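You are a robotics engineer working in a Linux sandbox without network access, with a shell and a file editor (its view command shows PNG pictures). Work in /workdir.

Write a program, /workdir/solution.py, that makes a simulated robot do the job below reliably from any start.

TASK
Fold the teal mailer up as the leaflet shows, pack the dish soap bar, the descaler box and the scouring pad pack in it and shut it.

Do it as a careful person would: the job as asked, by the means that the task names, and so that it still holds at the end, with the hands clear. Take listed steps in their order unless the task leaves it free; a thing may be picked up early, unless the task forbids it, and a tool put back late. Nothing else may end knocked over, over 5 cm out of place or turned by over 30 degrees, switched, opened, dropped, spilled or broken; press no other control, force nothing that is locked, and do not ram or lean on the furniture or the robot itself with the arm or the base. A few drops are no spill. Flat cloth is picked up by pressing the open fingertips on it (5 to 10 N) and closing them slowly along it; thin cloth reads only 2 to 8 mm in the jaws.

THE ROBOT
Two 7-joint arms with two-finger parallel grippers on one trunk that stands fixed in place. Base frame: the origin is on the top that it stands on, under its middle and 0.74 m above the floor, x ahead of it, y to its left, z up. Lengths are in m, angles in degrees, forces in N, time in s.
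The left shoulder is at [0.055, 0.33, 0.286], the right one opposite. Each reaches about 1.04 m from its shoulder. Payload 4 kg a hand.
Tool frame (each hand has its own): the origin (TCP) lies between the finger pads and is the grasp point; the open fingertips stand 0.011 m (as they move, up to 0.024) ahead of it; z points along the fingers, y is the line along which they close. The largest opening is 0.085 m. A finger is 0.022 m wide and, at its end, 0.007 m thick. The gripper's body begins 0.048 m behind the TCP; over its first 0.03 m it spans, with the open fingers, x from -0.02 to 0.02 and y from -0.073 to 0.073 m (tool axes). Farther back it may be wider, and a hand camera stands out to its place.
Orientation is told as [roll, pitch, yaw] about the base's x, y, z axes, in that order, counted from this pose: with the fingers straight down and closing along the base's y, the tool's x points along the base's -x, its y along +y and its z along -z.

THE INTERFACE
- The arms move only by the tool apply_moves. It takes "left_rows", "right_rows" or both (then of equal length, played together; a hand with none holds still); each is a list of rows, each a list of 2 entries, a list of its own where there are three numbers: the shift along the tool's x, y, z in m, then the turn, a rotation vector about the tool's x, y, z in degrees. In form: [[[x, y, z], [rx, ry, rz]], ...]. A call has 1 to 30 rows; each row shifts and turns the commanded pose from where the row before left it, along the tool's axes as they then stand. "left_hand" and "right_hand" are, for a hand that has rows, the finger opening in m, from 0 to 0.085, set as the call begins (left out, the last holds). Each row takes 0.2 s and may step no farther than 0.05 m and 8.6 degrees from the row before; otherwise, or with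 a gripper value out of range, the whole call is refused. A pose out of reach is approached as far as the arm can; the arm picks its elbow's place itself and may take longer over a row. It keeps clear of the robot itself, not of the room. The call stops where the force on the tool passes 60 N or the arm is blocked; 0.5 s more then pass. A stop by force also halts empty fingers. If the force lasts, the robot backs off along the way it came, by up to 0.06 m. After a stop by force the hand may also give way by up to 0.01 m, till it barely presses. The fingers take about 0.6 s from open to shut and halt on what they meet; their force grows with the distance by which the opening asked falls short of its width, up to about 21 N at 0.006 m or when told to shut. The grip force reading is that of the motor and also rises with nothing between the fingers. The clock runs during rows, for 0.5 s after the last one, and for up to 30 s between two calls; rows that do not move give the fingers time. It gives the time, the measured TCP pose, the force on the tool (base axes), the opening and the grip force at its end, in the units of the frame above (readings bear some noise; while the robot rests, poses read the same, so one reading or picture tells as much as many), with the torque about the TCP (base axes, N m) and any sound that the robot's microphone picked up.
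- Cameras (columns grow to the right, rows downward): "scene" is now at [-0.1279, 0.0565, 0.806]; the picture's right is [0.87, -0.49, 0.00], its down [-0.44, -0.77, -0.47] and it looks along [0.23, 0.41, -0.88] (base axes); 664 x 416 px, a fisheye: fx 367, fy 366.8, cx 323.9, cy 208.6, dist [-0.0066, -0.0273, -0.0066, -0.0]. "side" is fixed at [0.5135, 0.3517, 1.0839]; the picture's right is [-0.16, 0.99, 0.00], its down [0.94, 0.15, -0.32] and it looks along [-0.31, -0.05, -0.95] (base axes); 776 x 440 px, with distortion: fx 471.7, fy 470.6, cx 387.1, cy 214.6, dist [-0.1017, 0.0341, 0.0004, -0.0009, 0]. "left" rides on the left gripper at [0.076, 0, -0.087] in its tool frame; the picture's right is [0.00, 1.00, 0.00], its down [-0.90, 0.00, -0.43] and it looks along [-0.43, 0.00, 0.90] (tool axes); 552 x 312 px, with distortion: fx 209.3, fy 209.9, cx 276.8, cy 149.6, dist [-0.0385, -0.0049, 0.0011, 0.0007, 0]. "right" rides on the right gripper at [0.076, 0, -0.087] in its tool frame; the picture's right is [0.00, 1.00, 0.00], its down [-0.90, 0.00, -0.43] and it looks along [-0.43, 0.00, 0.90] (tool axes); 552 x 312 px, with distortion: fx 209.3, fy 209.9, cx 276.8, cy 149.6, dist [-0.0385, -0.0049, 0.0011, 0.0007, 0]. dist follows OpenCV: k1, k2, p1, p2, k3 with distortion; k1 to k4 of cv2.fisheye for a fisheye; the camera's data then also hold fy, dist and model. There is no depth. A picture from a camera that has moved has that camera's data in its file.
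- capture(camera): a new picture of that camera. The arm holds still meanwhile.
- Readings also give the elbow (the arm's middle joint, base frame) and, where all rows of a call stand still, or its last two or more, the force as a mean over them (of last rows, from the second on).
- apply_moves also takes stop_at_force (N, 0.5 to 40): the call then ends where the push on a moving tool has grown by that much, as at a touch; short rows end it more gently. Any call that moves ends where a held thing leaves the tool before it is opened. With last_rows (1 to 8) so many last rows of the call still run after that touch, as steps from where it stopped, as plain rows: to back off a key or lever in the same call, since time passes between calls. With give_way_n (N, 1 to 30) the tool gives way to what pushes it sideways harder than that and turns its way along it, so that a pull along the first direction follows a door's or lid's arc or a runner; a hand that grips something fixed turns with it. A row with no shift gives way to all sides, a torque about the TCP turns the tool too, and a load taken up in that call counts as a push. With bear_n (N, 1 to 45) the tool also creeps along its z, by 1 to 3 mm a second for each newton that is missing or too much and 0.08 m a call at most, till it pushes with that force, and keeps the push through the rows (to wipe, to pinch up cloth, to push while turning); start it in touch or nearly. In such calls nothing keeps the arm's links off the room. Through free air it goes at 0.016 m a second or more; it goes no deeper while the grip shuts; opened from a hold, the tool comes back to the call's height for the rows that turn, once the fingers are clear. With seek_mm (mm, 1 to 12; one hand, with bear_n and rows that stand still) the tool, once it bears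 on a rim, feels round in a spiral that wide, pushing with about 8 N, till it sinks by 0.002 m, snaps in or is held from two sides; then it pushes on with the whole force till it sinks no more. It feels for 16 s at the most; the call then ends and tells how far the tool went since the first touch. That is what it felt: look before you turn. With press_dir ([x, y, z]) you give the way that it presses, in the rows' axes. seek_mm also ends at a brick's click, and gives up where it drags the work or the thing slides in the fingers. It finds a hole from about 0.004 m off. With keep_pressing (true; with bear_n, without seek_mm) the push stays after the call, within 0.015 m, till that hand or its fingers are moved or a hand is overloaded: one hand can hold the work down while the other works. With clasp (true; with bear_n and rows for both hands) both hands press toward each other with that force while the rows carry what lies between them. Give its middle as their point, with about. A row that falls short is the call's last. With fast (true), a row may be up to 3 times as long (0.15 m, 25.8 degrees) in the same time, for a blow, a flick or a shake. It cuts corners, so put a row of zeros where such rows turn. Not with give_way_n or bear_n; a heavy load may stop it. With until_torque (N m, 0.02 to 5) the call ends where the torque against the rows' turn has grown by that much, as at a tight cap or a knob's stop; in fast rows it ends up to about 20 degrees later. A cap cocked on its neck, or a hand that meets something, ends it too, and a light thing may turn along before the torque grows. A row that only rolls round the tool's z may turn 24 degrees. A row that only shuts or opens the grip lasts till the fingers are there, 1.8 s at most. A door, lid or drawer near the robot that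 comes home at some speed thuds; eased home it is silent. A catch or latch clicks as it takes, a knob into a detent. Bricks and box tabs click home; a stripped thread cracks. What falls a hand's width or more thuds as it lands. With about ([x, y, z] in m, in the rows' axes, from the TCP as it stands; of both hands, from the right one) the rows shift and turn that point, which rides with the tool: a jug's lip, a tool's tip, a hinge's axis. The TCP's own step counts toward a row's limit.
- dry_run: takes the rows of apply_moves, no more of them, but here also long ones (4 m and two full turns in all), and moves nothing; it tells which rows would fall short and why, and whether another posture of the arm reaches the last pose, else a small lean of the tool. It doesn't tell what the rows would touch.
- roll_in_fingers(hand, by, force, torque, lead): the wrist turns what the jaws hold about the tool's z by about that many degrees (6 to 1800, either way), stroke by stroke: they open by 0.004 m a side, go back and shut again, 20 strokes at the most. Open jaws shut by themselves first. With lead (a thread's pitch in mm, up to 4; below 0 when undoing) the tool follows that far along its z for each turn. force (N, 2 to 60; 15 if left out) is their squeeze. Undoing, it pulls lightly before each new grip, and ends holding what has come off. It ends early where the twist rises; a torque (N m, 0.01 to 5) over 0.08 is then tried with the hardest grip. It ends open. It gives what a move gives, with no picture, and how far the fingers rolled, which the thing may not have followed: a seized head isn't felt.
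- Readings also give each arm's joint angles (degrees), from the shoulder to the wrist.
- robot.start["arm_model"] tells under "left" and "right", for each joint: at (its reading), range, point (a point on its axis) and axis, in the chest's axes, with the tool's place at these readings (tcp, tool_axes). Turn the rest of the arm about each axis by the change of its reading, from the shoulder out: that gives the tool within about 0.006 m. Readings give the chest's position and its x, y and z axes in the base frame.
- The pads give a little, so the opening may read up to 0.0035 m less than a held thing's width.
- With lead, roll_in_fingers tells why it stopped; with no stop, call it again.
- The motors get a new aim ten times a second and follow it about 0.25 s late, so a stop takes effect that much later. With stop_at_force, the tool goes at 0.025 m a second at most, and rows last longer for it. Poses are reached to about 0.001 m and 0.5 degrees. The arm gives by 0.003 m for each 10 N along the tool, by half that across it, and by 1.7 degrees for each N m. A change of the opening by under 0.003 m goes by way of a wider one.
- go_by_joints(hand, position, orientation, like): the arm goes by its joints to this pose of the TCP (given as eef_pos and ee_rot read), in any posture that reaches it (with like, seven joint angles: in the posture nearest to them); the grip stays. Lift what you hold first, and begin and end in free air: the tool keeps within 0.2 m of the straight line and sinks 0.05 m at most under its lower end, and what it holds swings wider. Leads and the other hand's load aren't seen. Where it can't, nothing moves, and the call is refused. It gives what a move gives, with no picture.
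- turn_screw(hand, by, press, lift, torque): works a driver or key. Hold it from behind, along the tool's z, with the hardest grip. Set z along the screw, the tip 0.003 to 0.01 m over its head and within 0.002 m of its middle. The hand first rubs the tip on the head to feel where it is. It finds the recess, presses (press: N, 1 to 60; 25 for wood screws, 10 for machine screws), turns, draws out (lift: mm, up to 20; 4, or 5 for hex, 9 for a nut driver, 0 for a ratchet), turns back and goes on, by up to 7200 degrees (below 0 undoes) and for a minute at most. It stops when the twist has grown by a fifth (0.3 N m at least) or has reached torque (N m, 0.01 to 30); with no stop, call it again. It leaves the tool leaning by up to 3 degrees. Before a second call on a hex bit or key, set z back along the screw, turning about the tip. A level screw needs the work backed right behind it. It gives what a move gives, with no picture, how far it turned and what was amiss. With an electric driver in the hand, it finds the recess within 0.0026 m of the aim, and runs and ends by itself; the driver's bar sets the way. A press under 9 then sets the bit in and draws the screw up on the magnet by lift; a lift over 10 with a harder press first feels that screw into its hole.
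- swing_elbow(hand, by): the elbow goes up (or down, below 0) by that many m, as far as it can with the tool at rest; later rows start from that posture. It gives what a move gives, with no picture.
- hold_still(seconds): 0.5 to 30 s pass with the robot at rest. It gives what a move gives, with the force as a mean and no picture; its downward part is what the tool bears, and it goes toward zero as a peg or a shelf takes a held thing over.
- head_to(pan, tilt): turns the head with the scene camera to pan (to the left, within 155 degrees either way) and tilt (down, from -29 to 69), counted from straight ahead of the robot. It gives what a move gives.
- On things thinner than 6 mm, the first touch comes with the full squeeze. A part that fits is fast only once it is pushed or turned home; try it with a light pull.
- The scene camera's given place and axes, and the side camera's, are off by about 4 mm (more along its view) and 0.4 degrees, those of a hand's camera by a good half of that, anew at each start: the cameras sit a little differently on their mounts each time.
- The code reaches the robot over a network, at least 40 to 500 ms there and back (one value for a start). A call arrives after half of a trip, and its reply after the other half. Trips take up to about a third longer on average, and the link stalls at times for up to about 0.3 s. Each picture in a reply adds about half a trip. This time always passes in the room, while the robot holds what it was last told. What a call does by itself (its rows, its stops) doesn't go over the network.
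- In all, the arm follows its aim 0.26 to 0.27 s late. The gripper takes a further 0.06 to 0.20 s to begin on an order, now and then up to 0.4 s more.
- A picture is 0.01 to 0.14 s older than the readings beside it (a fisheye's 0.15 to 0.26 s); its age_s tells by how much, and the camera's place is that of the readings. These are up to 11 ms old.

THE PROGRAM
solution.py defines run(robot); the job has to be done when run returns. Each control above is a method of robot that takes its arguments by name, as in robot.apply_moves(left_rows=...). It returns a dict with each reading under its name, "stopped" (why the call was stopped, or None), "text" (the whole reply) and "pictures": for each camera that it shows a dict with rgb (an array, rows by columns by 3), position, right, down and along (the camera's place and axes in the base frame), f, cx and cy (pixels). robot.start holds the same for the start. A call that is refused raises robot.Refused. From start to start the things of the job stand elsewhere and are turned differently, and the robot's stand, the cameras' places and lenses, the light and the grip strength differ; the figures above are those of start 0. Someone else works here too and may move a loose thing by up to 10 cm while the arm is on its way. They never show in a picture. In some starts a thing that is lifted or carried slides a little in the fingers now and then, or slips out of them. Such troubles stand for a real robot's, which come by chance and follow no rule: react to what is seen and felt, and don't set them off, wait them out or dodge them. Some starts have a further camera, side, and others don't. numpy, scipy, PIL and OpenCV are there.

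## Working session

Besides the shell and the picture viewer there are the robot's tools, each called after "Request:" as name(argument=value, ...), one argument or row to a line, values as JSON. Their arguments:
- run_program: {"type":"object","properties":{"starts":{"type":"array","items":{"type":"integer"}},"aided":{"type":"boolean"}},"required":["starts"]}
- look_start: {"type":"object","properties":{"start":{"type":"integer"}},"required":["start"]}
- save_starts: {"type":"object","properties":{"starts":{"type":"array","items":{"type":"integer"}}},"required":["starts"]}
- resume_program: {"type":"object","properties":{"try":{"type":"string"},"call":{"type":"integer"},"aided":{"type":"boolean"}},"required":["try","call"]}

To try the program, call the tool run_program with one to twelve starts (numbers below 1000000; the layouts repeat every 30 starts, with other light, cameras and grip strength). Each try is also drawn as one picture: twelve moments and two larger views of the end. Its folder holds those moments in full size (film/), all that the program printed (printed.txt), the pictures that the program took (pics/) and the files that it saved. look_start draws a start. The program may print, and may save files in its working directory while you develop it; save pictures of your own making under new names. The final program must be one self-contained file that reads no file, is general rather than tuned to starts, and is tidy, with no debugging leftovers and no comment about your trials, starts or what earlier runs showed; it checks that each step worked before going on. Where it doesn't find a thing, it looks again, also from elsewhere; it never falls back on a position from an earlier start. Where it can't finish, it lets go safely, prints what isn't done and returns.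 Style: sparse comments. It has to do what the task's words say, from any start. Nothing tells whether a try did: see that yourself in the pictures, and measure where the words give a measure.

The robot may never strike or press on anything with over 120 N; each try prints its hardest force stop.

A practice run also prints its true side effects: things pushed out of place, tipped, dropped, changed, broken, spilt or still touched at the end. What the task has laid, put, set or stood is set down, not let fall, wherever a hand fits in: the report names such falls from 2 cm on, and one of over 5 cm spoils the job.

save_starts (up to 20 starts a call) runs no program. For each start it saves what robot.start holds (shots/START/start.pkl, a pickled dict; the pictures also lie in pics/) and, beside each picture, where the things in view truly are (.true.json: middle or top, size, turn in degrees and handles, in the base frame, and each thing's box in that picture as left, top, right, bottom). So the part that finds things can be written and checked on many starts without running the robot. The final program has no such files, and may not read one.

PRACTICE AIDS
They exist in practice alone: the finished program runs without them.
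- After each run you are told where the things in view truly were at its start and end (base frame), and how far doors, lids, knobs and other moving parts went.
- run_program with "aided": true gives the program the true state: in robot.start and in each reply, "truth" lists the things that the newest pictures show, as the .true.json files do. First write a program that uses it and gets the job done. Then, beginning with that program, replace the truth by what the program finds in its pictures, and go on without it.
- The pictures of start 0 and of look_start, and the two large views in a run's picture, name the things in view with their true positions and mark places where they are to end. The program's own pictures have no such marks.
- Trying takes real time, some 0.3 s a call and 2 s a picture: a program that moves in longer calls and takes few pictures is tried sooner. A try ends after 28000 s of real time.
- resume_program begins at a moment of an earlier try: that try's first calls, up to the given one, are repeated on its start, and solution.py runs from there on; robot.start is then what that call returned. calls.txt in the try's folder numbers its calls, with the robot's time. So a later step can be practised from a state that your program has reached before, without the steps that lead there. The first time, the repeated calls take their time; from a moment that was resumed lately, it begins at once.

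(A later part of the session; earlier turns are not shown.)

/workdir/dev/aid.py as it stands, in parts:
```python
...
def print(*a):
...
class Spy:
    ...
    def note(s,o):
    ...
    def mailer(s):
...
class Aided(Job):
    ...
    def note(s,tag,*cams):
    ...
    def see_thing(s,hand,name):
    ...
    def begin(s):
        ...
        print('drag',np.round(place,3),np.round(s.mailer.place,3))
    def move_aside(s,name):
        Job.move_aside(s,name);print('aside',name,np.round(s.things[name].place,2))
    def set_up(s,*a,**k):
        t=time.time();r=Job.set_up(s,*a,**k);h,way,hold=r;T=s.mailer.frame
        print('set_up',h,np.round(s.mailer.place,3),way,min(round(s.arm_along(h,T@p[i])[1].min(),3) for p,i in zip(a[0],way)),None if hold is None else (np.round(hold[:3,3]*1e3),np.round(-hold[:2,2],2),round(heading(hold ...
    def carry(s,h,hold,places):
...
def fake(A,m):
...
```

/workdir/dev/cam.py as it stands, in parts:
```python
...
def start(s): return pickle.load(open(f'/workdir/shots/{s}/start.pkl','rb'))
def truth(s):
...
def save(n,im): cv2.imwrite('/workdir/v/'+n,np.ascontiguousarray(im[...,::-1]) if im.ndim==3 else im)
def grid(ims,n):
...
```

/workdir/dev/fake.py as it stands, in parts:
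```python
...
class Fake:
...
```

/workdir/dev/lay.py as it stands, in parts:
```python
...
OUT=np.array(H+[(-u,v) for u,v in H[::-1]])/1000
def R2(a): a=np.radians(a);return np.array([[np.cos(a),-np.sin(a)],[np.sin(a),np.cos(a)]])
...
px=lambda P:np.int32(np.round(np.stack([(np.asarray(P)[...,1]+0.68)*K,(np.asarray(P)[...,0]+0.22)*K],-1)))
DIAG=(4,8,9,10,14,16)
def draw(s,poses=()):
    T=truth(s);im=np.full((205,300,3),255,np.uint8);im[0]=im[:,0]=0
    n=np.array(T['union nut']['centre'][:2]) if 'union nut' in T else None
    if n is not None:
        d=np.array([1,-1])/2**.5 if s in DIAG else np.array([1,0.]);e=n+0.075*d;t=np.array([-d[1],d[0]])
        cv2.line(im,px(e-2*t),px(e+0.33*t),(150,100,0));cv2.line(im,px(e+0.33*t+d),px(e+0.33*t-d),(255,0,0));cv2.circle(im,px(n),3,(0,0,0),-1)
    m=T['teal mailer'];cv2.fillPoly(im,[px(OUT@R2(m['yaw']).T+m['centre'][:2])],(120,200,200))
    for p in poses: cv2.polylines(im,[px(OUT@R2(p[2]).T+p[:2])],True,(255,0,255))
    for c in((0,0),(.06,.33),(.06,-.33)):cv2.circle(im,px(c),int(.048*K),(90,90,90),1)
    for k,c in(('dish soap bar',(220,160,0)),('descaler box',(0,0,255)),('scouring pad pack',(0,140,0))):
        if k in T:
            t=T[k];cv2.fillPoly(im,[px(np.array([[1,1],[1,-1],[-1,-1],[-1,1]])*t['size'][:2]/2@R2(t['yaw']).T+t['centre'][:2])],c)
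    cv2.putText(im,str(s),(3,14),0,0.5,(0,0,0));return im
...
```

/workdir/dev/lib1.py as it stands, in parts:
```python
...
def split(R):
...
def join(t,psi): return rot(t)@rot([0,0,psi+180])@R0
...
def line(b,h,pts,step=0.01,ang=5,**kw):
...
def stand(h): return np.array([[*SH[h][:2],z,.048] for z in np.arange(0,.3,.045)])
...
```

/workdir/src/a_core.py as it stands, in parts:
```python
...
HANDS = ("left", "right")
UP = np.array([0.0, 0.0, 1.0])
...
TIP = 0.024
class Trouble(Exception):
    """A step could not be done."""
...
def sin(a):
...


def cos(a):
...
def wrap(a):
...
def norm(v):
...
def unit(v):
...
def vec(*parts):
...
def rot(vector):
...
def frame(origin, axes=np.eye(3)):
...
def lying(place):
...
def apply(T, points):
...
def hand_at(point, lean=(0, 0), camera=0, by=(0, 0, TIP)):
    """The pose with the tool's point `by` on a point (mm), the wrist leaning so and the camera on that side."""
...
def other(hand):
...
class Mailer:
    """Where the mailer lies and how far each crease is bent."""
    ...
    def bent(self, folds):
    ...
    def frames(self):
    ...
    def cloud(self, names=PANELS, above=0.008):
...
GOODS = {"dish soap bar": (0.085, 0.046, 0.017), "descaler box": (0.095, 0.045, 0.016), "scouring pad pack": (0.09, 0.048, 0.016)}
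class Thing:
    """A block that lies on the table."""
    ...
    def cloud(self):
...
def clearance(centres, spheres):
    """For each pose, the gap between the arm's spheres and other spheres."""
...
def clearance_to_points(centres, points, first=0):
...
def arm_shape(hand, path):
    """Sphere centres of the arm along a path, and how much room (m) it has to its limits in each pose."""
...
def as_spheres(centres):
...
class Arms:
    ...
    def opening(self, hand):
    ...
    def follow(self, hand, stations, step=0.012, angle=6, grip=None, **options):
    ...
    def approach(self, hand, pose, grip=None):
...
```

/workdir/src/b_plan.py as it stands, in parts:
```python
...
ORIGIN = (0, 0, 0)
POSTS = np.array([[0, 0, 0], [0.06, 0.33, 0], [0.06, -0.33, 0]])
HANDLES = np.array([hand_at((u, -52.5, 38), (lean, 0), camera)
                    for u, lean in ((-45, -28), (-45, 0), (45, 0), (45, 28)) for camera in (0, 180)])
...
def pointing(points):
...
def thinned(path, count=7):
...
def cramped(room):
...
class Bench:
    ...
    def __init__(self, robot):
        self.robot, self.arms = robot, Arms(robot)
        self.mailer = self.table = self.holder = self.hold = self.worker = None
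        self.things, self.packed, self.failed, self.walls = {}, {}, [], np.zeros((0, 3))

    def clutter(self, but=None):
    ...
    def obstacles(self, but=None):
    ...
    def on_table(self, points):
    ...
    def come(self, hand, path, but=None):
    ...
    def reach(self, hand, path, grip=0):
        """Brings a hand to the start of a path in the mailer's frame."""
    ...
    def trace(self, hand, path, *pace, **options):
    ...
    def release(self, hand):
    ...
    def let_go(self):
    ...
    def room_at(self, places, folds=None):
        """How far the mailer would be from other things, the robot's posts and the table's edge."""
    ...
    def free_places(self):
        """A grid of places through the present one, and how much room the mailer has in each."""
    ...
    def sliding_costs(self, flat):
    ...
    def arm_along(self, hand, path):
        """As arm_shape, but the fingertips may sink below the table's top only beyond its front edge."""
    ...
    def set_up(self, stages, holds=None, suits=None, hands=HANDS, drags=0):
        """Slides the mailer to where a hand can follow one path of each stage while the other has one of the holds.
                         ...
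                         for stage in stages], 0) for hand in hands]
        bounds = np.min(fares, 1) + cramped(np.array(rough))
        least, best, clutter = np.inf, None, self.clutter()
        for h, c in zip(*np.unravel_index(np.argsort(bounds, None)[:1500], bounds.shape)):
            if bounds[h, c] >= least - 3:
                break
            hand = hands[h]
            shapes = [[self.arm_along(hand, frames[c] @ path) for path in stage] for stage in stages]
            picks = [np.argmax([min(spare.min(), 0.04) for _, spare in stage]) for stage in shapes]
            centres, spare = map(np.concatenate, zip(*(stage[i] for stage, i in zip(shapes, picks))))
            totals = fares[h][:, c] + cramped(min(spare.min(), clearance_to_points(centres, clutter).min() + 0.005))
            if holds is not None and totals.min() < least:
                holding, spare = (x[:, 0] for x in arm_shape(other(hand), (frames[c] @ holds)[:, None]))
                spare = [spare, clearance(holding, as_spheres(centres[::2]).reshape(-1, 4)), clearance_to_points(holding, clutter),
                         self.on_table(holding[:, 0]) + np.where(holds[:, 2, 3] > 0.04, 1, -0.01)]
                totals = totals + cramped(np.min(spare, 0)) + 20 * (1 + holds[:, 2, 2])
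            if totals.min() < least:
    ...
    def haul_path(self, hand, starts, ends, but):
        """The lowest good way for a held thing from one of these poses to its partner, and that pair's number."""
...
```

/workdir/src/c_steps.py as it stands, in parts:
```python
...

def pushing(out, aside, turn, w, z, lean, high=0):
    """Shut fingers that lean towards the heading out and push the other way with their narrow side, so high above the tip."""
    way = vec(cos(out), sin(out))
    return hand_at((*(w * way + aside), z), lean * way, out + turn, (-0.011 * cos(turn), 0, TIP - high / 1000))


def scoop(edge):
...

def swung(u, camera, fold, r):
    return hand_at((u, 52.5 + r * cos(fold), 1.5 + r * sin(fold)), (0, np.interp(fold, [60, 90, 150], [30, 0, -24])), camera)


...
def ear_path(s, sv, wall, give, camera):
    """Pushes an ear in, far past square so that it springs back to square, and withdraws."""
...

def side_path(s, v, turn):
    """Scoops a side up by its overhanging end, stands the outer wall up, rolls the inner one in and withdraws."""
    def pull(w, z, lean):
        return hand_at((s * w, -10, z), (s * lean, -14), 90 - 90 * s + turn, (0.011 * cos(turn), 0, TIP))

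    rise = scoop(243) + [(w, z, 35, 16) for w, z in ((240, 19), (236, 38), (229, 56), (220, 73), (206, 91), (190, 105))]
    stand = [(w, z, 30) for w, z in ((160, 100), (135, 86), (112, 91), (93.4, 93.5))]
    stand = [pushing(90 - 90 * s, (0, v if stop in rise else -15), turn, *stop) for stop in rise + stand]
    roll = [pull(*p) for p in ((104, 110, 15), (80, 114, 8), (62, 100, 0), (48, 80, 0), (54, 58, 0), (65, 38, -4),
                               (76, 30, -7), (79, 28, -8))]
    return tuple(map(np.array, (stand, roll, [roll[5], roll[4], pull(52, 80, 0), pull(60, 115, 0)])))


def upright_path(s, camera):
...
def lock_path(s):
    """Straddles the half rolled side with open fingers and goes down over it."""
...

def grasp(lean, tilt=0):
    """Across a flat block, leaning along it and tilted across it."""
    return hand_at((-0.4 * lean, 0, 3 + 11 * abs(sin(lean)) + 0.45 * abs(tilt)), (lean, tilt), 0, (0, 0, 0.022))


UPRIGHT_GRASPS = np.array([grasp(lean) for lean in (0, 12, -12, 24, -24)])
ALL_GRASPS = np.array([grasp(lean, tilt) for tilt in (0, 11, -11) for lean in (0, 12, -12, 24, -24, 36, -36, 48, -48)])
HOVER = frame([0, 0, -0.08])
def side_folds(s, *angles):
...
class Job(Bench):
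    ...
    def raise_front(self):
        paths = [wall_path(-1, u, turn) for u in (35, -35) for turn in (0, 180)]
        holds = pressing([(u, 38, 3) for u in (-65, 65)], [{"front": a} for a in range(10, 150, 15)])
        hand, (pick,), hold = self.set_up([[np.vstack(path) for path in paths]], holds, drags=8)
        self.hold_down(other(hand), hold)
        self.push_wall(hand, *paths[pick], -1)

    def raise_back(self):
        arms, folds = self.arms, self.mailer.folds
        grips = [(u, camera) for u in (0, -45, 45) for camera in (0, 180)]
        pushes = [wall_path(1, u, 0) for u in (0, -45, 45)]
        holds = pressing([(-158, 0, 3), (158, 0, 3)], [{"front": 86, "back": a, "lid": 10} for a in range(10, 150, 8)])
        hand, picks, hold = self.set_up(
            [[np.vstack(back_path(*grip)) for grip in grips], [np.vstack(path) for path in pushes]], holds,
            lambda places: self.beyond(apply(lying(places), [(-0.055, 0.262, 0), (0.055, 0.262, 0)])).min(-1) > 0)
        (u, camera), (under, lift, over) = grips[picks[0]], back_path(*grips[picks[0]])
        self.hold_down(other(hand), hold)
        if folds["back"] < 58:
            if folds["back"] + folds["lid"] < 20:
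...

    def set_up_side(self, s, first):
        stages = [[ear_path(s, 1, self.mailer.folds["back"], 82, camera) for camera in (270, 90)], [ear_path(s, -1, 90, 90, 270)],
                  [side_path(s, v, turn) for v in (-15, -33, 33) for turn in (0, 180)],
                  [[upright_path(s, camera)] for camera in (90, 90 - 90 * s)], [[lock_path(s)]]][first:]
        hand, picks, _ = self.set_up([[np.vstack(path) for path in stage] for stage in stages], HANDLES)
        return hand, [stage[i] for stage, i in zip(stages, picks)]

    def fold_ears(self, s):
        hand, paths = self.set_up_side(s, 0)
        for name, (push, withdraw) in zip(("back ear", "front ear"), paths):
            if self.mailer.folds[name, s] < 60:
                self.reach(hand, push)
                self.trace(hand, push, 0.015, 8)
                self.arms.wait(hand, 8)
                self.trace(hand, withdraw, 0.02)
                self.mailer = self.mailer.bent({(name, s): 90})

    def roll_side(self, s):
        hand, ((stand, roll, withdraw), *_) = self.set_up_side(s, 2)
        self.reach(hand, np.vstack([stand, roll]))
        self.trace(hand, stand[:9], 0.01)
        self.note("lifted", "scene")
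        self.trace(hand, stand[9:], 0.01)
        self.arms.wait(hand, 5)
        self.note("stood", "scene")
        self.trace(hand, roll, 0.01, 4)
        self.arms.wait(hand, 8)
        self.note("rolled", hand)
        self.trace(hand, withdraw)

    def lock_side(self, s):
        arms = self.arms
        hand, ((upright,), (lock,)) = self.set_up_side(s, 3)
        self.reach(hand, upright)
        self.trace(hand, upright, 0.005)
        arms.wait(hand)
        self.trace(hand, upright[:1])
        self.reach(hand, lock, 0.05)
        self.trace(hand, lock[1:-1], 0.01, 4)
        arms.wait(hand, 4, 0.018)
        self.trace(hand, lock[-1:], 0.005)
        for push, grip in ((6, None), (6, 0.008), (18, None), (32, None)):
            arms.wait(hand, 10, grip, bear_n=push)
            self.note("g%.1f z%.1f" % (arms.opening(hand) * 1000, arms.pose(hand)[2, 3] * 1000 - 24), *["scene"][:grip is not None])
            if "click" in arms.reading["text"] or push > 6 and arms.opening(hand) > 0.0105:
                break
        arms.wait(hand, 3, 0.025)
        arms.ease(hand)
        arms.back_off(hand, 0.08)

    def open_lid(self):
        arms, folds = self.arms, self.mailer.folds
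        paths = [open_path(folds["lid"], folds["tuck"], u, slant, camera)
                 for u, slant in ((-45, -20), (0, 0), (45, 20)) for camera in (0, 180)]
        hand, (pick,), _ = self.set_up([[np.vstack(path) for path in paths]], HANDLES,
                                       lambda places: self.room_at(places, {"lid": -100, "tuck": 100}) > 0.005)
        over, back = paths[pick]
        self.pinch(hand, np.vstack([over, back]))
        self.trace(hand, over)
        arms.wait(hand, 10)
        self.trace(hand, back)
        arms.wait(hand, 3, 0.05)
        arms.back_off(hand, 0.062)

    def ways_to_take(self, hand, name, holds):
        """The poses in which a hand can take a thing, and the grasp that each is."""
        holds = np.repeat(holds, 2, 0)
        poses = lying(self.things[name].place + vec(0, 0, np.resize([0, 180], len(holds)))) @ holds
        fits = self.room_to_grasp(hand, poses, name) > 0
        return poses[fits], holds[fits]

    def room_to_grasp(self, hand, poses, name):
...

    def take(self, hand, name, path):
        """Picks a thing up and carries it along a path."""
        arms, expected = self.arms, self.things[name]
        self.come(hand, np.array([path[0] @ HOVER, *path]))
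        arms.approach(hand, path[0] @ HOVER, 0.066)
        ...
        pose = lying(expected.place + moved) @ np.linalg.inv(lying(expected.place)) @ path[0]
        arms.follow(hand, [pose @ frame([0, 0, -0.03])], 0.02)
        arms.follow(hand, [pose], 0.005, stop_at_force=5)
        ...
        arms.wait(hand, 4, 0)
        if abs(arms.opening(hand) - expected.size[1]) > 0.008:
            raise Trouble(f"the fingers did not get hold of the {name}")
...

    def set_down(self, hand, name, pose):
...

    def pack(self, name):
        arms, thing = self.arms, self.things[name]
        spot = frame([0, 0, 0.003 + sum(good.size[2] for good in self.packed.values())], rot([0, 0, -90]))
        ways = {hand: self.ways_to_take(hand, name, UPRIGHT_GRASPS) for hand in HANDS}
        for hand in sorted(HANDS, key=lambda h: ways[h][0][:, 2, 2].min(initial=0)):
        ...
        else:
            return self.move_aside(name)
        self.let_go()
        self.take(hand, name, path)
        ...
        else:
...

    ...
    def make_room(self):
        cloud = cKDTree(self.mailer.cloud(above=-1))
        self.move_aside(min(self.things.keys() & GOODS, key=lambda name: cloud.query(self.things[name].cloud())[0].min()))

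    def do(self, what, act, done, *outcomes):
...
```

```bash
cd /workdir && python3 - <<'E'
import sys;sys.path.insert(0,'dev')
import lay;from cam import *
lay.K=400
def draw(s):
    from lay import px,OUT,R2,DIAG
    T=truth((s+30)%60) if s<10 else {};T.update(truth(s));im=np.full((380,520,3),255,np.uint8);im[0]=im[:,0]=0
    n=np.array(T['union nut']['centre'][:2])
    d=np.array([1,-1])/2**.5 if s in DIAG else np.array([1,0.]);e=n+0.075*d;t=np.array([-d[1],d[0]])
    cv2.line(im,px(e-2*t),px(e+0.375*t),(150,100,0));cv2.line(im,px(e+0.375*t+d),px(e+0.375*t-d),(255,0,0));cv2.circle(im,px(n),5,(0,0,0),-1)
    m=T['teal mailer'];cv2.fillPoly(im,[px(OUT@R2(m['yaw']).T+m['centre'][:2])],(120,200,200))
    for c in((0,0),(.06,.33),(.06,-.33)):cv2.circle(im,px(c),int(.048*400),(90,90,90),1)
    for k,c in(('dish soap bar',(220,160,0)),('descaler box',(0,0,255)),('scouring pad pack',(0,140,0))):
        t=T[k];cv2.fillPoly(im,[px(np.array([[1,1],[1,-1],[-1,-1],[-1,1]])*t['size'][:2]/2@R2(t['yaw']).T+t['centre'][:2])],c)
    cv2.putText(im,str(s),(3,14),0,0.5,(0,0,0));return im
save('a.png',grid([draw(s) for s in (4,8,9,10,14,16)],3))
E
```

```text
(no output)
```

View /workdir/v/a.png

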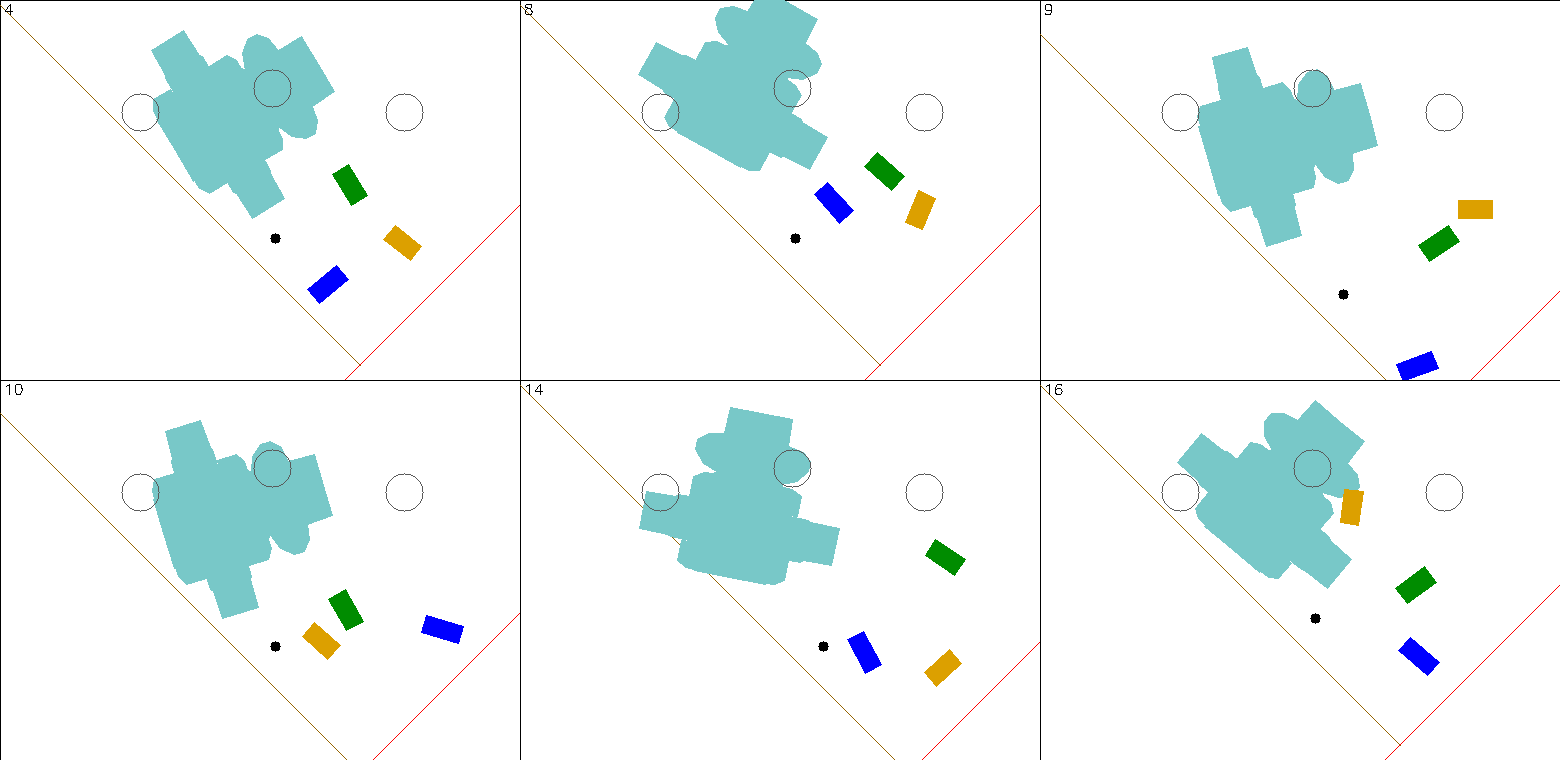

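```bash
cd /workdir && python3 - <<'E'
p='src/c_steps.py';s=open(p).read()
a=s.index('def pushing(');b=s.index('def swung(')
s=s[:a]+'''def pushing(out, aside, tilt, turn, w, z, lean, high=0):
    """Shut fingers that lean towards the heading out and push the other way with their narrow side, so high above the tip."""
    way, across = vec(cos(out), sin(out)), np.abs(vec(sin(out), cos(out)))
    return hand_at((*(w * way + aside * across), z), lean * way + tilt * across, out + turn, (-0.011 * cos(turn), 0, TIP - high / 1000))


def wall_path(sv, *style):
    """Pushes the front or back wall far past square, and lets it come back. The front one is first scooped up."""
    def arc(fold):
        return 52.5 + 57 * cos(fold) + 1.5 * sin(fold), 1.5 + 57 * sin(fold) - 1.5 * cos(fold), np.interp(fold, [50, 100, 140], leans)

    leans = (20, 0, 0) if sv < 0 else (55, 35, 0)
    rise = [arc(a) for a in range(50, 95, 10)]
    if sv < 0:
        rise = [(145, 30, 35, 16), (145, -8, 35, 16), (123, -9, 35, 16)]
        rise += [(52.5 + 70.5 * cos(a), 72 * sin(a), 35 - a / 3, 16) for a in range(0, 95, 10)]
    return [np.array([pushing(90 * sv, *style, *stop) for stop in stops])
            for stops in (rise + [arc(a) for a in range(100, 141, 8)], map(arc, (125, 110, 90, 70, 55)))]


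'''+s[b:]
s=s.replace('''    """Scoops a side up by its overhanging end, stands the outer wall up, rolls the inner one in and withdraws."""''','''    """Reaches under a side's raised end, stands the outer wall up, rolls the inner one in and withdraws."""''')
s=s.replace('''    rise = scoop(243) + [(w, z, 35, 16) for w, z in ((240, 19), (236, 38), (229, 56), (220, 73), (206, 91), (190, 105))]''',
'''    rise = [(w, z, 35, 16) for w, z in ((265, 45), (265, 28), (238, 28), (236, 38), (229, 56), (220, 73), (206, 91), (190, 105))]''')
s=s.replace("stand = [pushing(90 - 90 * s, (0, v if stop in rise else -15), turn, *stop) for stop in rise + stand]","stand = [pushing(90 - 90 * s, -15, 0, turn, *stop) for stop in rise + stand]")
s=s.replace("def side_path(s, v, turn):","def side_path(s, turn):")
s=s.replace("[side_path(s, v, turn) for v in (-15, -33, 33) for turn in (0, 180)]","[side_path(s, turn) for turn in (0, 180)]")
s=s.replace("paths = [wall_path(-1, u, turn) for u in (35, -35) for turn in (0, 180)]","paths = [wall_path(-1, 35 * s, tilt * s, turn) for tilt in (0, 20) for s in (1, -1) for turn in (0, 180)]")
s=s.replace("pushes = [wall_path(1, u, 0) for u in (0, -45, 45)]","pushes = [wall_path(1, u, tilt, 0) for u, tilt in ((0, 0), (-45, 0), (45, 0), (-45, -20), (45, 20))]")
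s=s.replace('''        self.trace(hand, stand[:9], 0.01)
        self.note("lifted", "scene")
        self.trace(hand, stand[9:], 0.01)
''','''        self.trace(hand, stand[:2], 0.01)
        edge = frame([-s * 0.0934, 0, 0])
        self.trace(self.holder, [edge @ frame(ORIGIN, rot([0, -7 * s, 0])) @ np.linalg.inv(edge) @ level] * 2, angle=2)
        self.note("tilted", hand)
        self.trace(hand, stand[2:3], 0.01)
        self.trace(self.holder, [level], angle=2)
        self.trace(hand, stand[3:8], 0.01)
        self.note("lifted", "scene")
        self.trace(hand, stand[8:], 0.01)
''')
s=s.replace('''        self.reach(hand, np.vstack([stand, roll]))
''','''        self.reach(hand, np.vstack([stand, roll]))
        level = np.linalg.inv(self.mailer.frame) @ self.arms.aim[self.holder]
''')
open(p,'w').write(s)
p='src/b_plan.py';s=open(p).read()
s=s.replace("picks = [np.argmax([min(spare.min(), 0.04) for _, spare in stage]) for stage in shapes]","picks = [np.argmax([min(spare.min(), 0.03) for _, spare in stage]) for stage in shapes]")
open(p,'w').write(s)
E
cat > dev/fk <<'E'
#!/bin/bash
# dev/fk "a,b" "c,d" [filter]
cd /workdir; F=${3:-"grep -v '^carry' | cut -c1-62 | sed -E 's/ +/ /g' | uniq | tr '\n' ';' | sed -E 's/== ([a-z]+) [a-z]+ ([a-z]+)[a-z ]*;/\n \2:/g;s/set_up //g;s/\(array[^;]*//g' | tr -d '\n'; echo"}
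python3 dev/fake.py s "($1,)" "$F" > /tmp/f1.txt 2>&1 &
python3 dev/fake.py s "($2,)" "$F" > /tmp/f2.txt 2>&1; wait; cat /tmp/f1.txt /tmp/f2.txt
E
chmod +x dev/fk; dev/mk e30; dev/fk 4,8 16,10
```

```text
4  front:drag [ 0.165 -0.186 31. ] [ 0.152 -0.178 31. ];right [ 0.152 -0.178 31. ] [5] 0.005 ; back:right [ 0.152 -0.128 187. ] [3, 3] 0.014 ; ears:right [ 0.277 -0.053 319. ] [0, 0, 0, 1, 0] 0.019 (; side:right [ 0.277 -0.053 319. ] [0, 1, 0] 0.019 ; side:right [ 0.277 -0.053 319. ] [1, 0] 0.02 ; ears:aside scouring pad pack [ 0.24 0.19 300. ];Trouble('it failed again and again') [('run', 1302), ('work', ;
8  front:drag [ 0.194 -0.199 61. ] [ 0.115 -0.173 61. ];aside descaler box [ 0.48 0.31 240. ];drag [ 0.19 -0.173 61. ] [ 0.186 -0.173 61. ];right [ 0.186 -0.173 61. ] [5] 0.014 ; back:right [ 0.136 -0.148 193. ] [3, 3] 0.014 ; ears:right [ 0.261 -0.048 325. ] [0, 0, 0, 1, 0] 0.015 (; side:right [ 0.261 -0.048 325. ] [0, 1, 0] 0.015 ; side:right [ 0.286 -0.048 325. ] [1, 0] 0.011 ; ears:aside scouring pad pack [ 0.21 0.22 60. ];Trouble('it failed again and again') [('run', 1302), ('work', ;
106.5 s
16 aside dish soap bar [ 0.36 0.37 300. ]; front:drag [ 0.181 -0.22 50. ] [ 0.151 -0.18 50. ];drag [ 0.176 -0.18 50. ] [ 0.175 -0.18 50. ];right [ 0.175 -0.18 50. ] [5] 0.014 ; back:right [ 0.175 -0.13 194. ] [1, 3] 0.014 ; ears:aside scouring pad pack [ 0.3 0.22 300. ];Trouble('it failed again and again') [('run', 1302), ('work', ;
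10  front:drag [ 0.202 -0.227 17. ] [ 0.18 -0.205 17. ];drag [ 0.205 -0.23 17. ] [ 0.204 -0.229 17. ];right [ 0.204 -0.229 17. ] [5] 0.014 ; back:right [ 0.204 -0.154 209. ] [3, 1] 0.018 ; ears:right [ 0.304 -0.079 317. ] [0, 0, 0, 1, 0] 0.018 (; side:right [ 0.304 -0.079 317. ] [0, 1, 0] 0.018 ; side:right [ 0.279 -0.079 317. ] [1, 0] 0.027 ; ears:right [ 0.254 -0.154 521. ] [0, 0, 0, 0, 0] 0.004 (; side:right [ 0.304 -0.079 521. ] [0, 1, 0] 0.025 ; side:right [ 0.304 -0.079 521. ] [1, 0] 0.025 ; tuck:right [ 0.304 -0.079 521. ] [0] 0.033 ; dish:left [ 0.304 -0.079 521. ] [0] 0.07 None 3.2 s; descaler:left [ 0.304 -0.079 521. ] [0] 0.07 None 3.2 s; scouring:left [ 0.304 -0.079 521. ] [0] 0.07 None 2.9 s; wing:left [ 0.304 -0.079 425. ] [0] 0.048 ; wing:right [ 0.304 -0.079 473. ] [0] 0.041 ; tuck:right [ 0.304 -0.079 557. ] [1] 0.055 None 4.0 s; lid:left [ 0.304 -0.079 557. ] [0] 0.107 None 3.1 s;DONE 0.0;
117.9 s
```

```bash
cd /workdir && cat > dev/feas.py <<'E'
import sys;sys.path.insert(0,'/workdir/dev');A=sys.argv[1:];sys.argv=['x']
from fake import *
import cam
def job(n):
    T=cam.truth((n+30)%60) if n%30<10 else {};T.update(cam.truth(n));T.setdefault('union nut',dict(centre=[.31,.42 if n==0 else .32,.01],size=[.028,.028,.025]));r=cam.start(n);r.pop('pictures')
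    os.makedirs('/tmp/fe',exist_ok=True);os.chdir('/tmp/fe');J=Aided(Spy(Fake(r,T)));J.begin();return J
def table(J,stage,holds,hand,frames):
    # best joint margin per place
    out=np.full(len(frames),-1.);clutter=J.clutter();why=np.full((len(frames),5),-1.)
    for path in stage:
        cen,sp=J.arm_along(hand,frames[:,None]@thinned(path,7));sp=sp.min(-1)
        for c in np.where(sp>0)[0]:
            cl=clearance_to_points(cen[c],clutter).min()+.005
            holding,s2=(x[:,0] for x in arm_shape(other(hand),(frames[c]@holds)[:,None]))
            m=np.array([s2*0+sp[c],s2*0+cl,s2,clearance(holding,as_spheres(cen[c]).reshape(-1,4)),clearance_to_points(holding,clutter)])
            k=m.min(0).argmax()
            if m[:,k].min()>out[c]:out[c]=m[:,k].min();why[c]=m[:,k]
    return out,why
if __name__=='__main__':
    J=job(int(A[0]));J.mailer=Mailer(eval(A[1]),{'front':88,'back':80,'lid':12})
    if len(A)>2:J.mailer=J.mailer.bent(side_folds(1,90,80,100)|{('back ear',1):90,('front ear',1):90})
    places,cost,here=J.sliding_costs(False);P=places[np.isfinite(cost.min(0))];print(len(P),(J.free_places()[1]>0).sum());F=lying(P)
    for s in (1,-1):
        st={'bear':[ear_path(s,1,80,82,c) for c in(270,90)],'fear':[ear_path(s,-1,90,90,270)],'side':[side_path(s,t) for t in(0,180)],'up':[[upright_path(s,c)] for c in(90,90-90*s)],'lock':[[lock_path(s)]]}
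        for k,v in st.items():
            for h in HANDS:
                o,w=table(J,[np.vstack(p) for p in v],HANDLES,h,F);i=o.argmax()
                print(s,k,h,(o>0).sum(),(o>.015).sum(),np.round(P[i]%[9,-9,360],2),np.round(w[i],3))
E
python3 dev/feas.py 4 '(0.152,-0.128,187)' > /tmp/a & python3 dev/feas.py 4 '(0.277,-0.053,319)' 1 > /tmp/b; wait; cat /tmp/a; grep -v '^1 ' /tmp/b
```

```text
526 564
1 bear left 29 0 [  0.13  -0.15 175.  ] [0.012 0.031 0.065 0.118 0.151]
1 bear right 148 106 [  0.1  -0.2 175. ] [0.024 0.048 0.057 0.118 0.148]
1 fear left 36 0 [ 0.18 -0.05 55.  ] [0.024 0.022 0.014 0.041 0.156]
1 fear right 129 99 [  0.1   -0.15 199.  ] [0.024 0.03  0.058 0.099 0.136]
1 side left 0 0 [ 0.15 -0.05 43.  ] [ 0.041  0.028 -0.006 -0.015  0.2  ]
1 side right 19 5 [  0.3   -0.05 319.  ] [0.035 0.093 0.049 0.061 0.112]
1 up left 161 139 [  0.18  -8.98 319.  ] [0.074 0.066 0.068 0.067 0.159]
1 up right 166 117 [  0.25  -0.1  259.  ] [0.08  0.174 0.081 0.086 0.121]
1 lock left 30 6 [ 0.25 -0.1  79.  ] [0.044 0.065 0.054 0.027 0.156]
1 lock right 49 33 [  0.3   -0.05 319.  ] [0.049 0.096 0.049 0.073 0.112]
-1 bear left 40 8 [  0.1   -0.13 199.  ] [0.024 0.024 0.038 0.024 0.2  ]
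-1 bear right 176 159 [ 0.1  -0.18 19.  ] [0.024 0.043 0.03  0.11  0.129]
-1 fear left 42 2 [  0.1   -0.13 211.  ] [0.024 0.017 0.03  0.015 0.2  ]
-1 fear right 186 147 [ 0.1 -0.2  7. ] [0.024 0.115 0.038 0.099 0.151]
-1 side left 4 0 [  0.1   -0.15 187.  ] [0.034 0.061 0.003 0.061 0.178]
-1 side right 48 31 [  0.2   -0.15 103.  ] [0.041 0.193 0.065 0.061 0.108]
-1 up left 156 118 [  0.28  -0.08 319.  ] [0.074 0.072 0.087 0.142 0.139]
-1 up right 182 117 [ 0.1  -0.13 67.  ] [0.072 0.12  0.081 0.142 0.127]
-1 lock left 39 17 [  0.18  -0.13 175.  ] [0.04  0.097 0.028 0.027 0.198]
-1 lock right 141 77 [  0.2   -0.15 127.  ] [0.049 0.149 0.051 0.073 0.113]
986 1011
-1 bear left 48 8 [  0.1   -0.13 199.  ] [0.024 0.024 0.038 0.024 0.2  ]
-1 bear right 239 211 [ 0.1  -0.18 19.  ] [0.024 0.043 0.03  0.11  0.129]
-1 fear left 46 3 [  0.18  -0.   211.  ] [0.024 0.021 0.038 0.041 0.142]
-1 fear right 270 207 [ 0.1 -0.2  7. ] [0.024 0.115 0.038 0.099 0.151]
-1 side left 4 0 [  0.1   -0.15 187.  ] [0.034 0.061 0.003 0.061 0.178]
-1 side right 70 41 [  0.2   -0.15 103.  ] [0.041 0.193 0.065 0.061 0.108]
-1 up left 175 132 [  0.28  -0.08 319.  ] [0.074 0.072 0.087 0.142 0.139]
-1 up right 223 146 [ 0.1  -0.13 67.  ] [0.072 0.12  0.081 0.142 0.127]
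-1 lock left 53 22 [  0.18  -0.13 175.  ] [0.04  0.097 0.028 0.027 0.198]
-1 lock right 202 96 [  0.2   -0.15 127.  ] [0.049 0.149 0.051 0.073 0.113]
```

```bash
cd /workdir && python3 - <<'E'
p='src/c_steps.py';s=open(p).read()
a=s.index('    def set_up_side(');b=s.index('        for name, (push, withdraw) in zip(("back ear"')
s=s[:a]+'''    def set_up_held(self, *stages, suits=None):
        hand, picks, _ = self.set_up([[np.vstack(path) for path in stage] for stage in stages], HANDLES, suits)
        return hand, [stage[i] for stage, i in zip(stages, picks)]

    def fold_ears(self, s):
        hand, paths = self.set_up_held([ear_path(s, 1, self.mailer.folds["back"], 82, camera) for camera in (270, 90)],
                                       [ear_path(s, -1, 90, 90, 270)])
'''+s[b:]
s=s.replace("hand, ((stand, roll, withdraw), *_) = self.set_up_side(s, 2)","hand, ((stand, roll, withdraw),) = self.set_up_held([side_path(s, turn) for turn in (0, 180)])")
s=s.replace("hand, ((upright,), (lock,)) = self.set_up_side(s, 3)","hand, ((upright,), (lock,)) = self.set_up_held([[upright_path(s, camera)] for camera in (90, 90 - 90 * s)], [[lock_path(s)]])")
s=s.replace('''        hand, (pick,), _ = self.set_up([[np.vstack(path) for path in paths]], HANDLES,
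                                       lambda places: self.room_at(places, {"lid": -100, "tuck": 100}) > 0.005)
        over, back = paths[pick]
''','''        hand, ((over, back),) = self.set_up_held(paths, suits=lambda places: self.room_at(places, {"lid": -100, "tuck": 100}) > 0.005)
''')
s=s.replace('''        cloud = cKDTree(self.mailer.cloud(above=-1))
        self.move_aside(min(self.things.keys() & GOODS, key=lambda name: cloud.query(self.things[name].cloud())[0].min()))
''','''        cloud, names = cKDTree(self.mailer.cloud(above=-1)), self.things.keys() & GOODS.keys() - self.cleared
        if not names:
            raise Trouble("there is no room for it")
        name = min(names, key=lambda name: cloud.query(self.things[name].cloud())[0].min())
        self.move_aside(name)
        self.cleared.add(name)
''')
open(p,'w').write(s)
p='src/b_plan.py';s=open(p).read()
s=s.replace("self.things, self.packed, self.failed, self.walls = {}, {}, [], np.zeros((0, 3))","self.things, self.packed, self.cleared, self.failed, self.walls = {}, {}, set(), [], np.zeros((0, 3))")
open(p,'w').write(s)
p='dev/aid.py';s=open(p).read()
s=s.replace("print('set_up',h,np.round(s.mailer.place,3),way,","print('set_up',h[0],*np.round(s.mailer.place*[1e3,1e3,1]).astype(int),way,")
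open(p,'w').write(s)
E
cat > dev/fk <<'E'
#!/bin/bash
# dev/fk "a,b" "c,d" [filter]
cd /workdir; F=${3:-"python3 /workdir/dev/fsum.py"}
python3 dev/fake.py s "($1,)" "$F" > /tmp/f1.txt 2>&1 &
python3 dev/fake.py s "($2,)" "$F" > /tmp/f2.txt 2>&1; wait; cat /tmp/f1.txt /tmp/f2.txt
E
cat > dev/fsum.py <<'E'
import sys,re
o=[];last=None
for l in sys.stdin:
    l=l.strip()
    if l.startswith('=='):w=l.split();o.append('|'+w[1][:2]+w[3][:2])
    elif l.startswith('carry'):o.append('c')
    elif l.startswith('drag'):o.append('d')
    elif l.startswith('set_up'):
        k=l.split(']')[0]
        if k!=last or o[-1][0]=='|':o.append(l.split()[1].upper()+str(round(1000*float(l.split(']')[1].split()[0]))))
        last=k
    else:o.append('<'+l[:110]+'>')
print(' '.join(o))
E
dev/mk e30; dev/fk 4,8,9,3,29 16,14,10,25,0
```

```text
4 |rafr d R5 |raba c R14 |foea c R20 |rosi c c R41 |losi c R26 |foea c R24 |rosi c R41 |losi c R32 |crtu c R85 |padi c L40 |pade L38 |pasc R31 |fowi c R43 |fowi c L41 |letu R26 |shli L70 <DONE 0.0>
8 |rafr d <aside descaler box [  0.48   0.31 240.  ]> d R14 |raba c R14 |foea c R24 |rosi c c R41 |losi c R11 |foea c R24 |rosi c R41 |losi c R26 |crtu R85 |padi R81 |pade L45 |pasc R88 |fowi c R48 |fowi c L35 |letu R27 |shli R83 <DONE 0.0>
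9 |rafr d d d R16 |raba c R18 |foea c R24 |rosi c R37 |losi c R26 |foea c L24 |rosi c R41 |losi c R36 |crtu R77 |padi L50 |pade L50 |pasc L50 |fowi c R69 |fowi L84 |letu c R33 |shli R130 <DONE 0.0>
3 |rafr d R14 |raba c R18 |foea c R24 |rosi c R38 |losi c R29 |foea L24 |rosi c L35 |losi c L32 |crtu L85 |padi c L26 |pade R43 |pasc L19 |fowi c R34 |fowi L103 |letu c R28 |shli R63 <DONE 0.0>
29 |rafr d R10 |raba c R18 |foea c R24 |rosi c R41 |losi c R27 |foea c L24 |rosi c R41 |losi c R29 |crtu R85 |padi <aside dish soap bar [  0.21   0.25 210.  ]> R80 |pade L89 |pasc <packing the scouring pad pack: no way to take the scouring pad pack> <packing the scouring pad pack: no way to take the scouring pad pack> <packing the scouring pad pack: no way to take the scouring pad pack> <packing the scouring pad pack: no way to take the scouring pad pack> <packing the scouring pad pack: no way to take the scouring pad pack> <Trouble('it failed again and again') [('run', 1302), ('work', 1181), ('do', 1280), ('do', 1163)]>
402.8 s
16 <aside dish soap bar [  0.36   0.37 300.  ]> |rafr d d R14 |raba c R14 |foea c R6 <folding the ears in: no free way for the right arm> c R24 |rosi c c R36 |losi c R26 |foea c R24 |rosi c R32 |losi c R27 |crtu R86 |padi L26 |pade L25 |pasc R49 |fowi c R24 |fowi c R35 |letu c R36 |shli L71 <DONE 0.0>
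14 |rafr d d R10 |raba c R18 |foea c R24 |rosi c c R41 |losi c R23 |foea c R24 |rosi c R41 |losi c R34 |crtu R77 |padi L46 |pade L46 |pasc R90 |fowi c R67 |fowi L48 |letu c R35 |shli L107 <DONE 0.0>
10 |rafr d d R14 |raba c R18 |foea c R24 |rosi c c R27 |losi c R27 |foea c R24 |rosi R41 |losi c R38 |crtu R78 |padi L46 |pade L46 |pasc L46 |fowi c R69 |fowi L73 |letu c R33 |shli R119 <DONE 0.0>
25 |rafr d d L2 |raba c R18 |foea c R23 |rosi c L41 |losi c L25 |foea c R24 |rosi c c R38 |losi c R38 |crtu R32 |padi L44 |pade L79 |pasc <aside scouring pad pack [  0.3    0.55 330.  ]> |fowi c R28 |fowi L13 |letu c R27 |shli R98 <DONE 0.0>
0 |rafr d L26 |raba c L18 |foea c R24 |rosi c L41 |losi c L38 |foea c L24 |rosi c R41 |losi c R43 |crtu R80 |padi L44 |pade L44 |pasc L44 |fowi c R31 |fowi L31 |letu R12 |shli R40 <DONE 0.0>
426.3 s
```

```bash
cd /workdir && cat > /tmp/t.py <<'E'
import sys;sys.path.insert(0,'/workdir/dev')
from feas import *
for n in range(30):
    J=job(n) if 0 else None
    T=cam.truth((n+30)%60) if n%30<10 else {};T.update(cam.truth(n));T.setdefault('union nut',dict(centre=[.31,.42 if n==0 else .32,.01],size=[.028,.028,.025]));r=cam.start(n);r.pop('pictures')
    os.chdir('/tmp/fe');J=Aided(Spy(Fake(r,T)));J.arms.travel=lambda *a:0;J.begin();J.mailer=Mailer([.3,-.25,0])
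    for name in GOODS:
        if name not in J.things:print(n,name,'?');continue
        k=[[len(J.ways_to_take(h,name,G)[0]) for h in HANDS] for G in(UPRIGHT_GRASPS,ALL_GRASPS[:9],ALL_GRASPS)]
        if sum(k[0])<2:
            t=J.things[name];print(n,name,np.round(t.place,3),k,'wall',np.round(J.table[:,:2]@t.place[:2]+J.table[:,2],3))
            if not sum(k[2]):
              for h in HANDS:
                holds=np.repeat(ALL_GRASPS,2,0);poses=lying(t.place+vec(0,0,np.resize([0,180],len(holds))))@holds;points=J.obstacles(name)
                centres,room=arm_shape(h,np.stack([poses@HOVER,poses],-3));m=np.array([room.min(-1),clearance_to_points(centres,points,4).min(-1),clearance_to_points(apply(poses,[(0,.033,.01),(0,-.033,.01)]),points)]);i=m.min(0).argmax();print('  ',h,i,np.round(m[:,i],3))
E
python3 /tmp/t.py
```

```text
1 descaler box [0.013 0.23  3.   ] [[0, 0], [0, 0], [0, 0]] wall [-0.422 -0.215 -0.985 -0.063]
   left 35 [-0.012  0.094  0.046]
   right 23 [-0.024  0.021  0.055]
5 dish soap bar [   0.139    0.244 -168.   ] [[0, 0], [4, 2], [10, 10]] wall [-0.296 -0.201 -0.999 -0.189]
11 dish soap bar [  0.038   0.229 174.   ] [[0, 0], [0, 0], [1, 0]] wall [-0.397 -0.216 -0.984 -0.088]
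13 dish soap bar [  0.022   0.213 -39.   ] [[0, 0], [4, 4], [10, 11]] wall [-0.413 -0.232 -0.968 -0.072]
14 scouring pad pack [   0.223    0.382 -124.   ] [[0, 1], [0, 1], [6, 7]] wall [-0.447 -0.317 -0.883 -0.038]
19 dish soap bar [ 0.022  0.173 93.   ] [[0, 0], [0, 0], [3, 4]] wall [-0.363 -0.372 -0.828 -0.122]
21 scouring pad pack [  0.101  -0.006 -87.   ] [[0, 0], [0, 0], [12, 10]] wall [-0.334 -0.451 -0.749 -0.151]
22 dish soap bar [ 0.164  0.266 45.   ] [[0, 0], [0, 0], [2, 2]] wall [-0.271 -0.179 -1.021 -0.214]
25 scouring pad pack [   0.084    0.233 -173.   ] [[0, 0], [2, 0], [4, 0]] wall [-0.301 -0.462 -0.738 -0.184]
26 scouring pad pack [   0.007    0.231 -176.   ] [[0, 0], [0, 0], [0, 0]] wall [-0.378 -0.264 -0.936 -0.107]
   left 45 [-0.007  0.025  0.103]
   right 22 [-0.022  0.063  0.099]
28 scouring pad pack [ 0.169  0.355 -5.   ] [[0, 1], [3, 1], [11, 5]] wall [-0.216 -0.14  -1.06  -0.269]
29 dish soap bar [   0.152    0.531 -152.   ] [[0, 0], [0, 0], [4, 0]] wall [-0.233 -0.064 -1.136 -0.252]
29 scouring pad pack [ 0.04   0.232 11.   ] [[0, 0], [0, 0], [0, 0]] wall [-0.345 -0.363 -0.837 -0.14 ]
   left 48 [ 0.016 -0.008  0.134]
   right 19 [-0.028  0.074  0.131]
```

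```bash
cd /workdir && python3 - <<'E'
p='src/c_steps.py';s=open(p).read()
a=s.index('def grasp(');b=s.index('HOVER =')
s=s[:a]+'''GRASPS = np.array([hand_at((-0.4 * lean, 0, 3 + 11 * abs(sin(lean))), (lean, 0), 0, (0, 0, 0.022)) for lean in (0, 12, -12, 24, -24)])
'''+s[b:]
s=s.replace('''    def ways_to_take(self, hand, name, holds):''','''    def ways_to_take(self, hand, name):''').replace("holds = np.repeat(holds, 2, 0)","holds = np.repeat(GRASPS, 2, 0)")
a=s.index('    def move_aside(');b=s.index('    def pack(')
s=s[:a]+'''    def rake(self, name):
        """Slides a thing that no hand can grasp to where one can."""
        thing, points, ways = self.things[name], self.obstacles(name), []
        taken = cKDTree(np.vstack([self.mailer.cloud(above=-1), self.clutter(name)]))
        for side, length in np.ndindex(4, 3):
            out = vec(cos(90 * side), sin(90 * side), 0)
            way = lying(thing.place)[:3, :3] @ out * -(0.06 + 0.04 * length)
            swept = np.vstack([thing.cloud() + way * t for t in (0.3, 0.65, 1)])
            free = min(taken.query(swept)[0].min() - 0.012, norm(swept[:, None] - POSTS).min() - 0.055, self.on_table(swept[-30:]).min())
            easy = max(self.room_to_grasp(hand, lying(thing.place + way + turn * UP) @ GRASPS, name).max() for hand in HANDS for turn in (0, 180))
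            starts = lying(thing.place) @ pointing([out * (500 * thing.size + 17) + 3 * UP])[1 - side % 2::2]
            starts[:, 2, 3] += np.abs(starts[:, 2, :2]) @ [0.011, 0.005]
            paths = frame([0 * way, way + 0.01 * unit(way)]) @ starts[:, None]
            for hand in HANDS:
                centres, room = arm_shape(hand, paths)
                cost = cramped(np.minimum(np.minimum(room, clearance_to_points(centres, points)).min(-1), free)) + 20 * starts[:, 2, 2]
                ways.append((cost.min() + 2000 * max(0.02 - easy, 0) + 3 * length, hand, paths[cost.argmin()]))
        cost, hand, path = min(ways, key=lambda way: way[0])
        if cost == np.inf:
            raise Trouble(f"no way to take the {name}")
        self.let_go()
        self.come(hand, path)
        self.find_again(hand, name, 0.006)
        self.arms.approach(hand, path[0] @ frame([0, 0, -0.02]))
        self.arms.follow(hand, path, 0.005, stop_at_force=6)

    def move_aside(self, name):
        """Lays a thing where it is out of the mailer's way and easy to take."""
        self.let_go()
        thing = self.things[name]
        spots = vec(*np.meshgrid(np.arange(0, 0.7, 0.03), np.arange(-0.2, 0.7, 0.03), range(0, 360, 30))).reshape(-1, 3)
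        taken = np.vstack([self.mailer.cloud(above=-1), self.clutter(name)])
        spots = spots[(self.on_table(spots) > 0.07) & (cKDTree(taken[:, :2]).query(spots[:, :2])[0] > 0.08)]
        spots = spots[np.argsort(0.2 * norm((spots - thing.place)[:, :2]) - np.minimum(norm((spots - self.mailer.place)[:, :2]), 0.6))]
        for hand in HANDS:
            for start, hold in zip(*self.ways_to_take(hand, name)):
                fits = spots[self.room_to_grasp(hand, lying(spots) @ hold, name) > 0.015][:60:5]
                i, path = self.haul_path(hand, [start] * len(fits), lying(fits) @ hold, name)
                if path is not None:
                    self.take(hand, name, path)
                    self.set_down(hand, name, path[-1])
                    self.things[name] = Thing(fits[i], thing.size)
                    return self.cleared.add(name)
        self.rake(name)

'''+s[b:]
s=s.replace("self.ways_to_take(hand, name, UPRIGHT_GRASPS)","self.ways_to_take(hand, name)")
s=s.replace("            return self.move_aside(name)\n        self.let_go()","            return self.move_aside(name)\n        self.let_go()")
s=s.replace('''        name = min(names, key=lambda name: cloud.query(self.things[name].cloud())[0].min())
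        self.move_aside(name)
        self.cleared.add(name)
''','''        self.move_aside(min(names, key=lambda name: cloud.query(self.things[name].cloud())[0].min()))
''')
a=s.index('    def take(');b=s.index('        arms.follow(hand, [pose @ frame([0, 0, -0.03])], 0.02)')
s=s[:a]+'''    def find_again(self, hand, name, tolerance):
        """Tells how a thing, seen from near by, is displaced from where it was thought to be."""
        expected = self.things[name].place
        moved = self.see_thing(hand, name).place - expected
        moved[2] = wrap(2 * moved[2]) / 2
        if norm(moved * [1, 1, 0.001]) > tolerance:
            raise Trouble(f"the {name} is not where it was")
        return lying(expected + moved) @ np.linalg.inv(lying(expected))

    def take(self, hand, name, path):
        """Picks a thing up and carries it along a path."""
        arms = self.arms
        self.come(hand, np.array([path[0] @ HOVER, *path]))
        arms.approach(hand, path[0] @ HOVER, 0.066)
        pose = self.find_again(hand, name, 0.02) @ path[0]
'''+s[b:]
s=s.replace("abs(arms.opening(hand) - expected.size[1])","abs(arms.opening(hand) - GOODS[name][1])")
open(p,'w').write(s)
p='dev/aid.py';s=open(p).read()
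s=s.replace('''    def set_up(s,*a,**k):''','''    def rake(s,name):
        Job.rake(s,name);t=s.things[name]
        if s.fake:
            tip=apply(s.arms.aim[s.worker],[[0,0,TIP]])[0];w=(tip-t.place)*[1,1,0];L=lying(t.place)[:3,:3];w=w+unit(w)*(np.abs(unit(w)@L)@t.size/2+.007);s.things[name]=Thing(t.place+w,t.size)
        print('rake',s.worker,name,np.round(s.things[name].place-t.place,2))
    def set_up(s,*a,**k):''')
open(p,'w').write(s)
E
dev/mk e30; cat > /tmp/t.py <<'E'
import sys;sys.path.insert(0,'/workdir/dev')
from feas import *
for n in (1,5,11,13,14,19,21,22,25,26,28,29):
    J=job(n);J.mailer=Mailer([.28,-.2,0],{'front':90,'back':86,'lid':-55,'tuck':70}|side_folds(1,90,80,100)|side_folds(-1,90,80,100));os.system('rm -f log.txt')
    for name in GOODS:
        for k in range(3):
            if sum(len(J.ways_to_take(h,name)[0]) for h in HANDS):break
            t=time.time()
            try:J.rake(name);J.release(J.worker)
            except Trouble as e:print(n,name,e)
    print(n,open('log.txt').read().replace('\n','; ') if os.path.exists('log.txt') else '')
E
python3 /tmp/t.py
```

```text
1 rake right descaler box [0.1  0.01 0.  ]; rake left descaler box [ 0.   -0.06  0.  ]; 
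5 rake left dish soap bar [0.06 0.01 0.  ]; 
11 rake right dish soap bar [ 0.06 -0.01  0.  ]; rake left dish soap bar [-0.01 -0.06  0.  ]; 
13 rake right dish soap bar [ 0.05 -0.04  0.  ]; 
14 
19 rake right dish soap bar [-0.06 -0.    0.  ]; rake right dish soap bar [ 0.   -0.06  0.  ]; rake right dish soap bar [0.06 0.   0.  ]; 
21 rake right scouring pad pack [ 0.   -0.06  0.  ]; 
22 rake right dish soap bar [0.07 0.07 0.  ]; 
25 rake right scouring pad pack [0.1  0.01 0.  ]; 
26 rake right scouring pad pack [0.14 0.01 0.  ]; 
28 
29 dish soap bar no way to take the dish soap bar
29 dish soap bar no way to take the dish soap bar
29 rake left dish soap bar [-0.09 -0.05  0.  ]; rake right scouring pad pack [0.14 0.03 0.  ]; 
```

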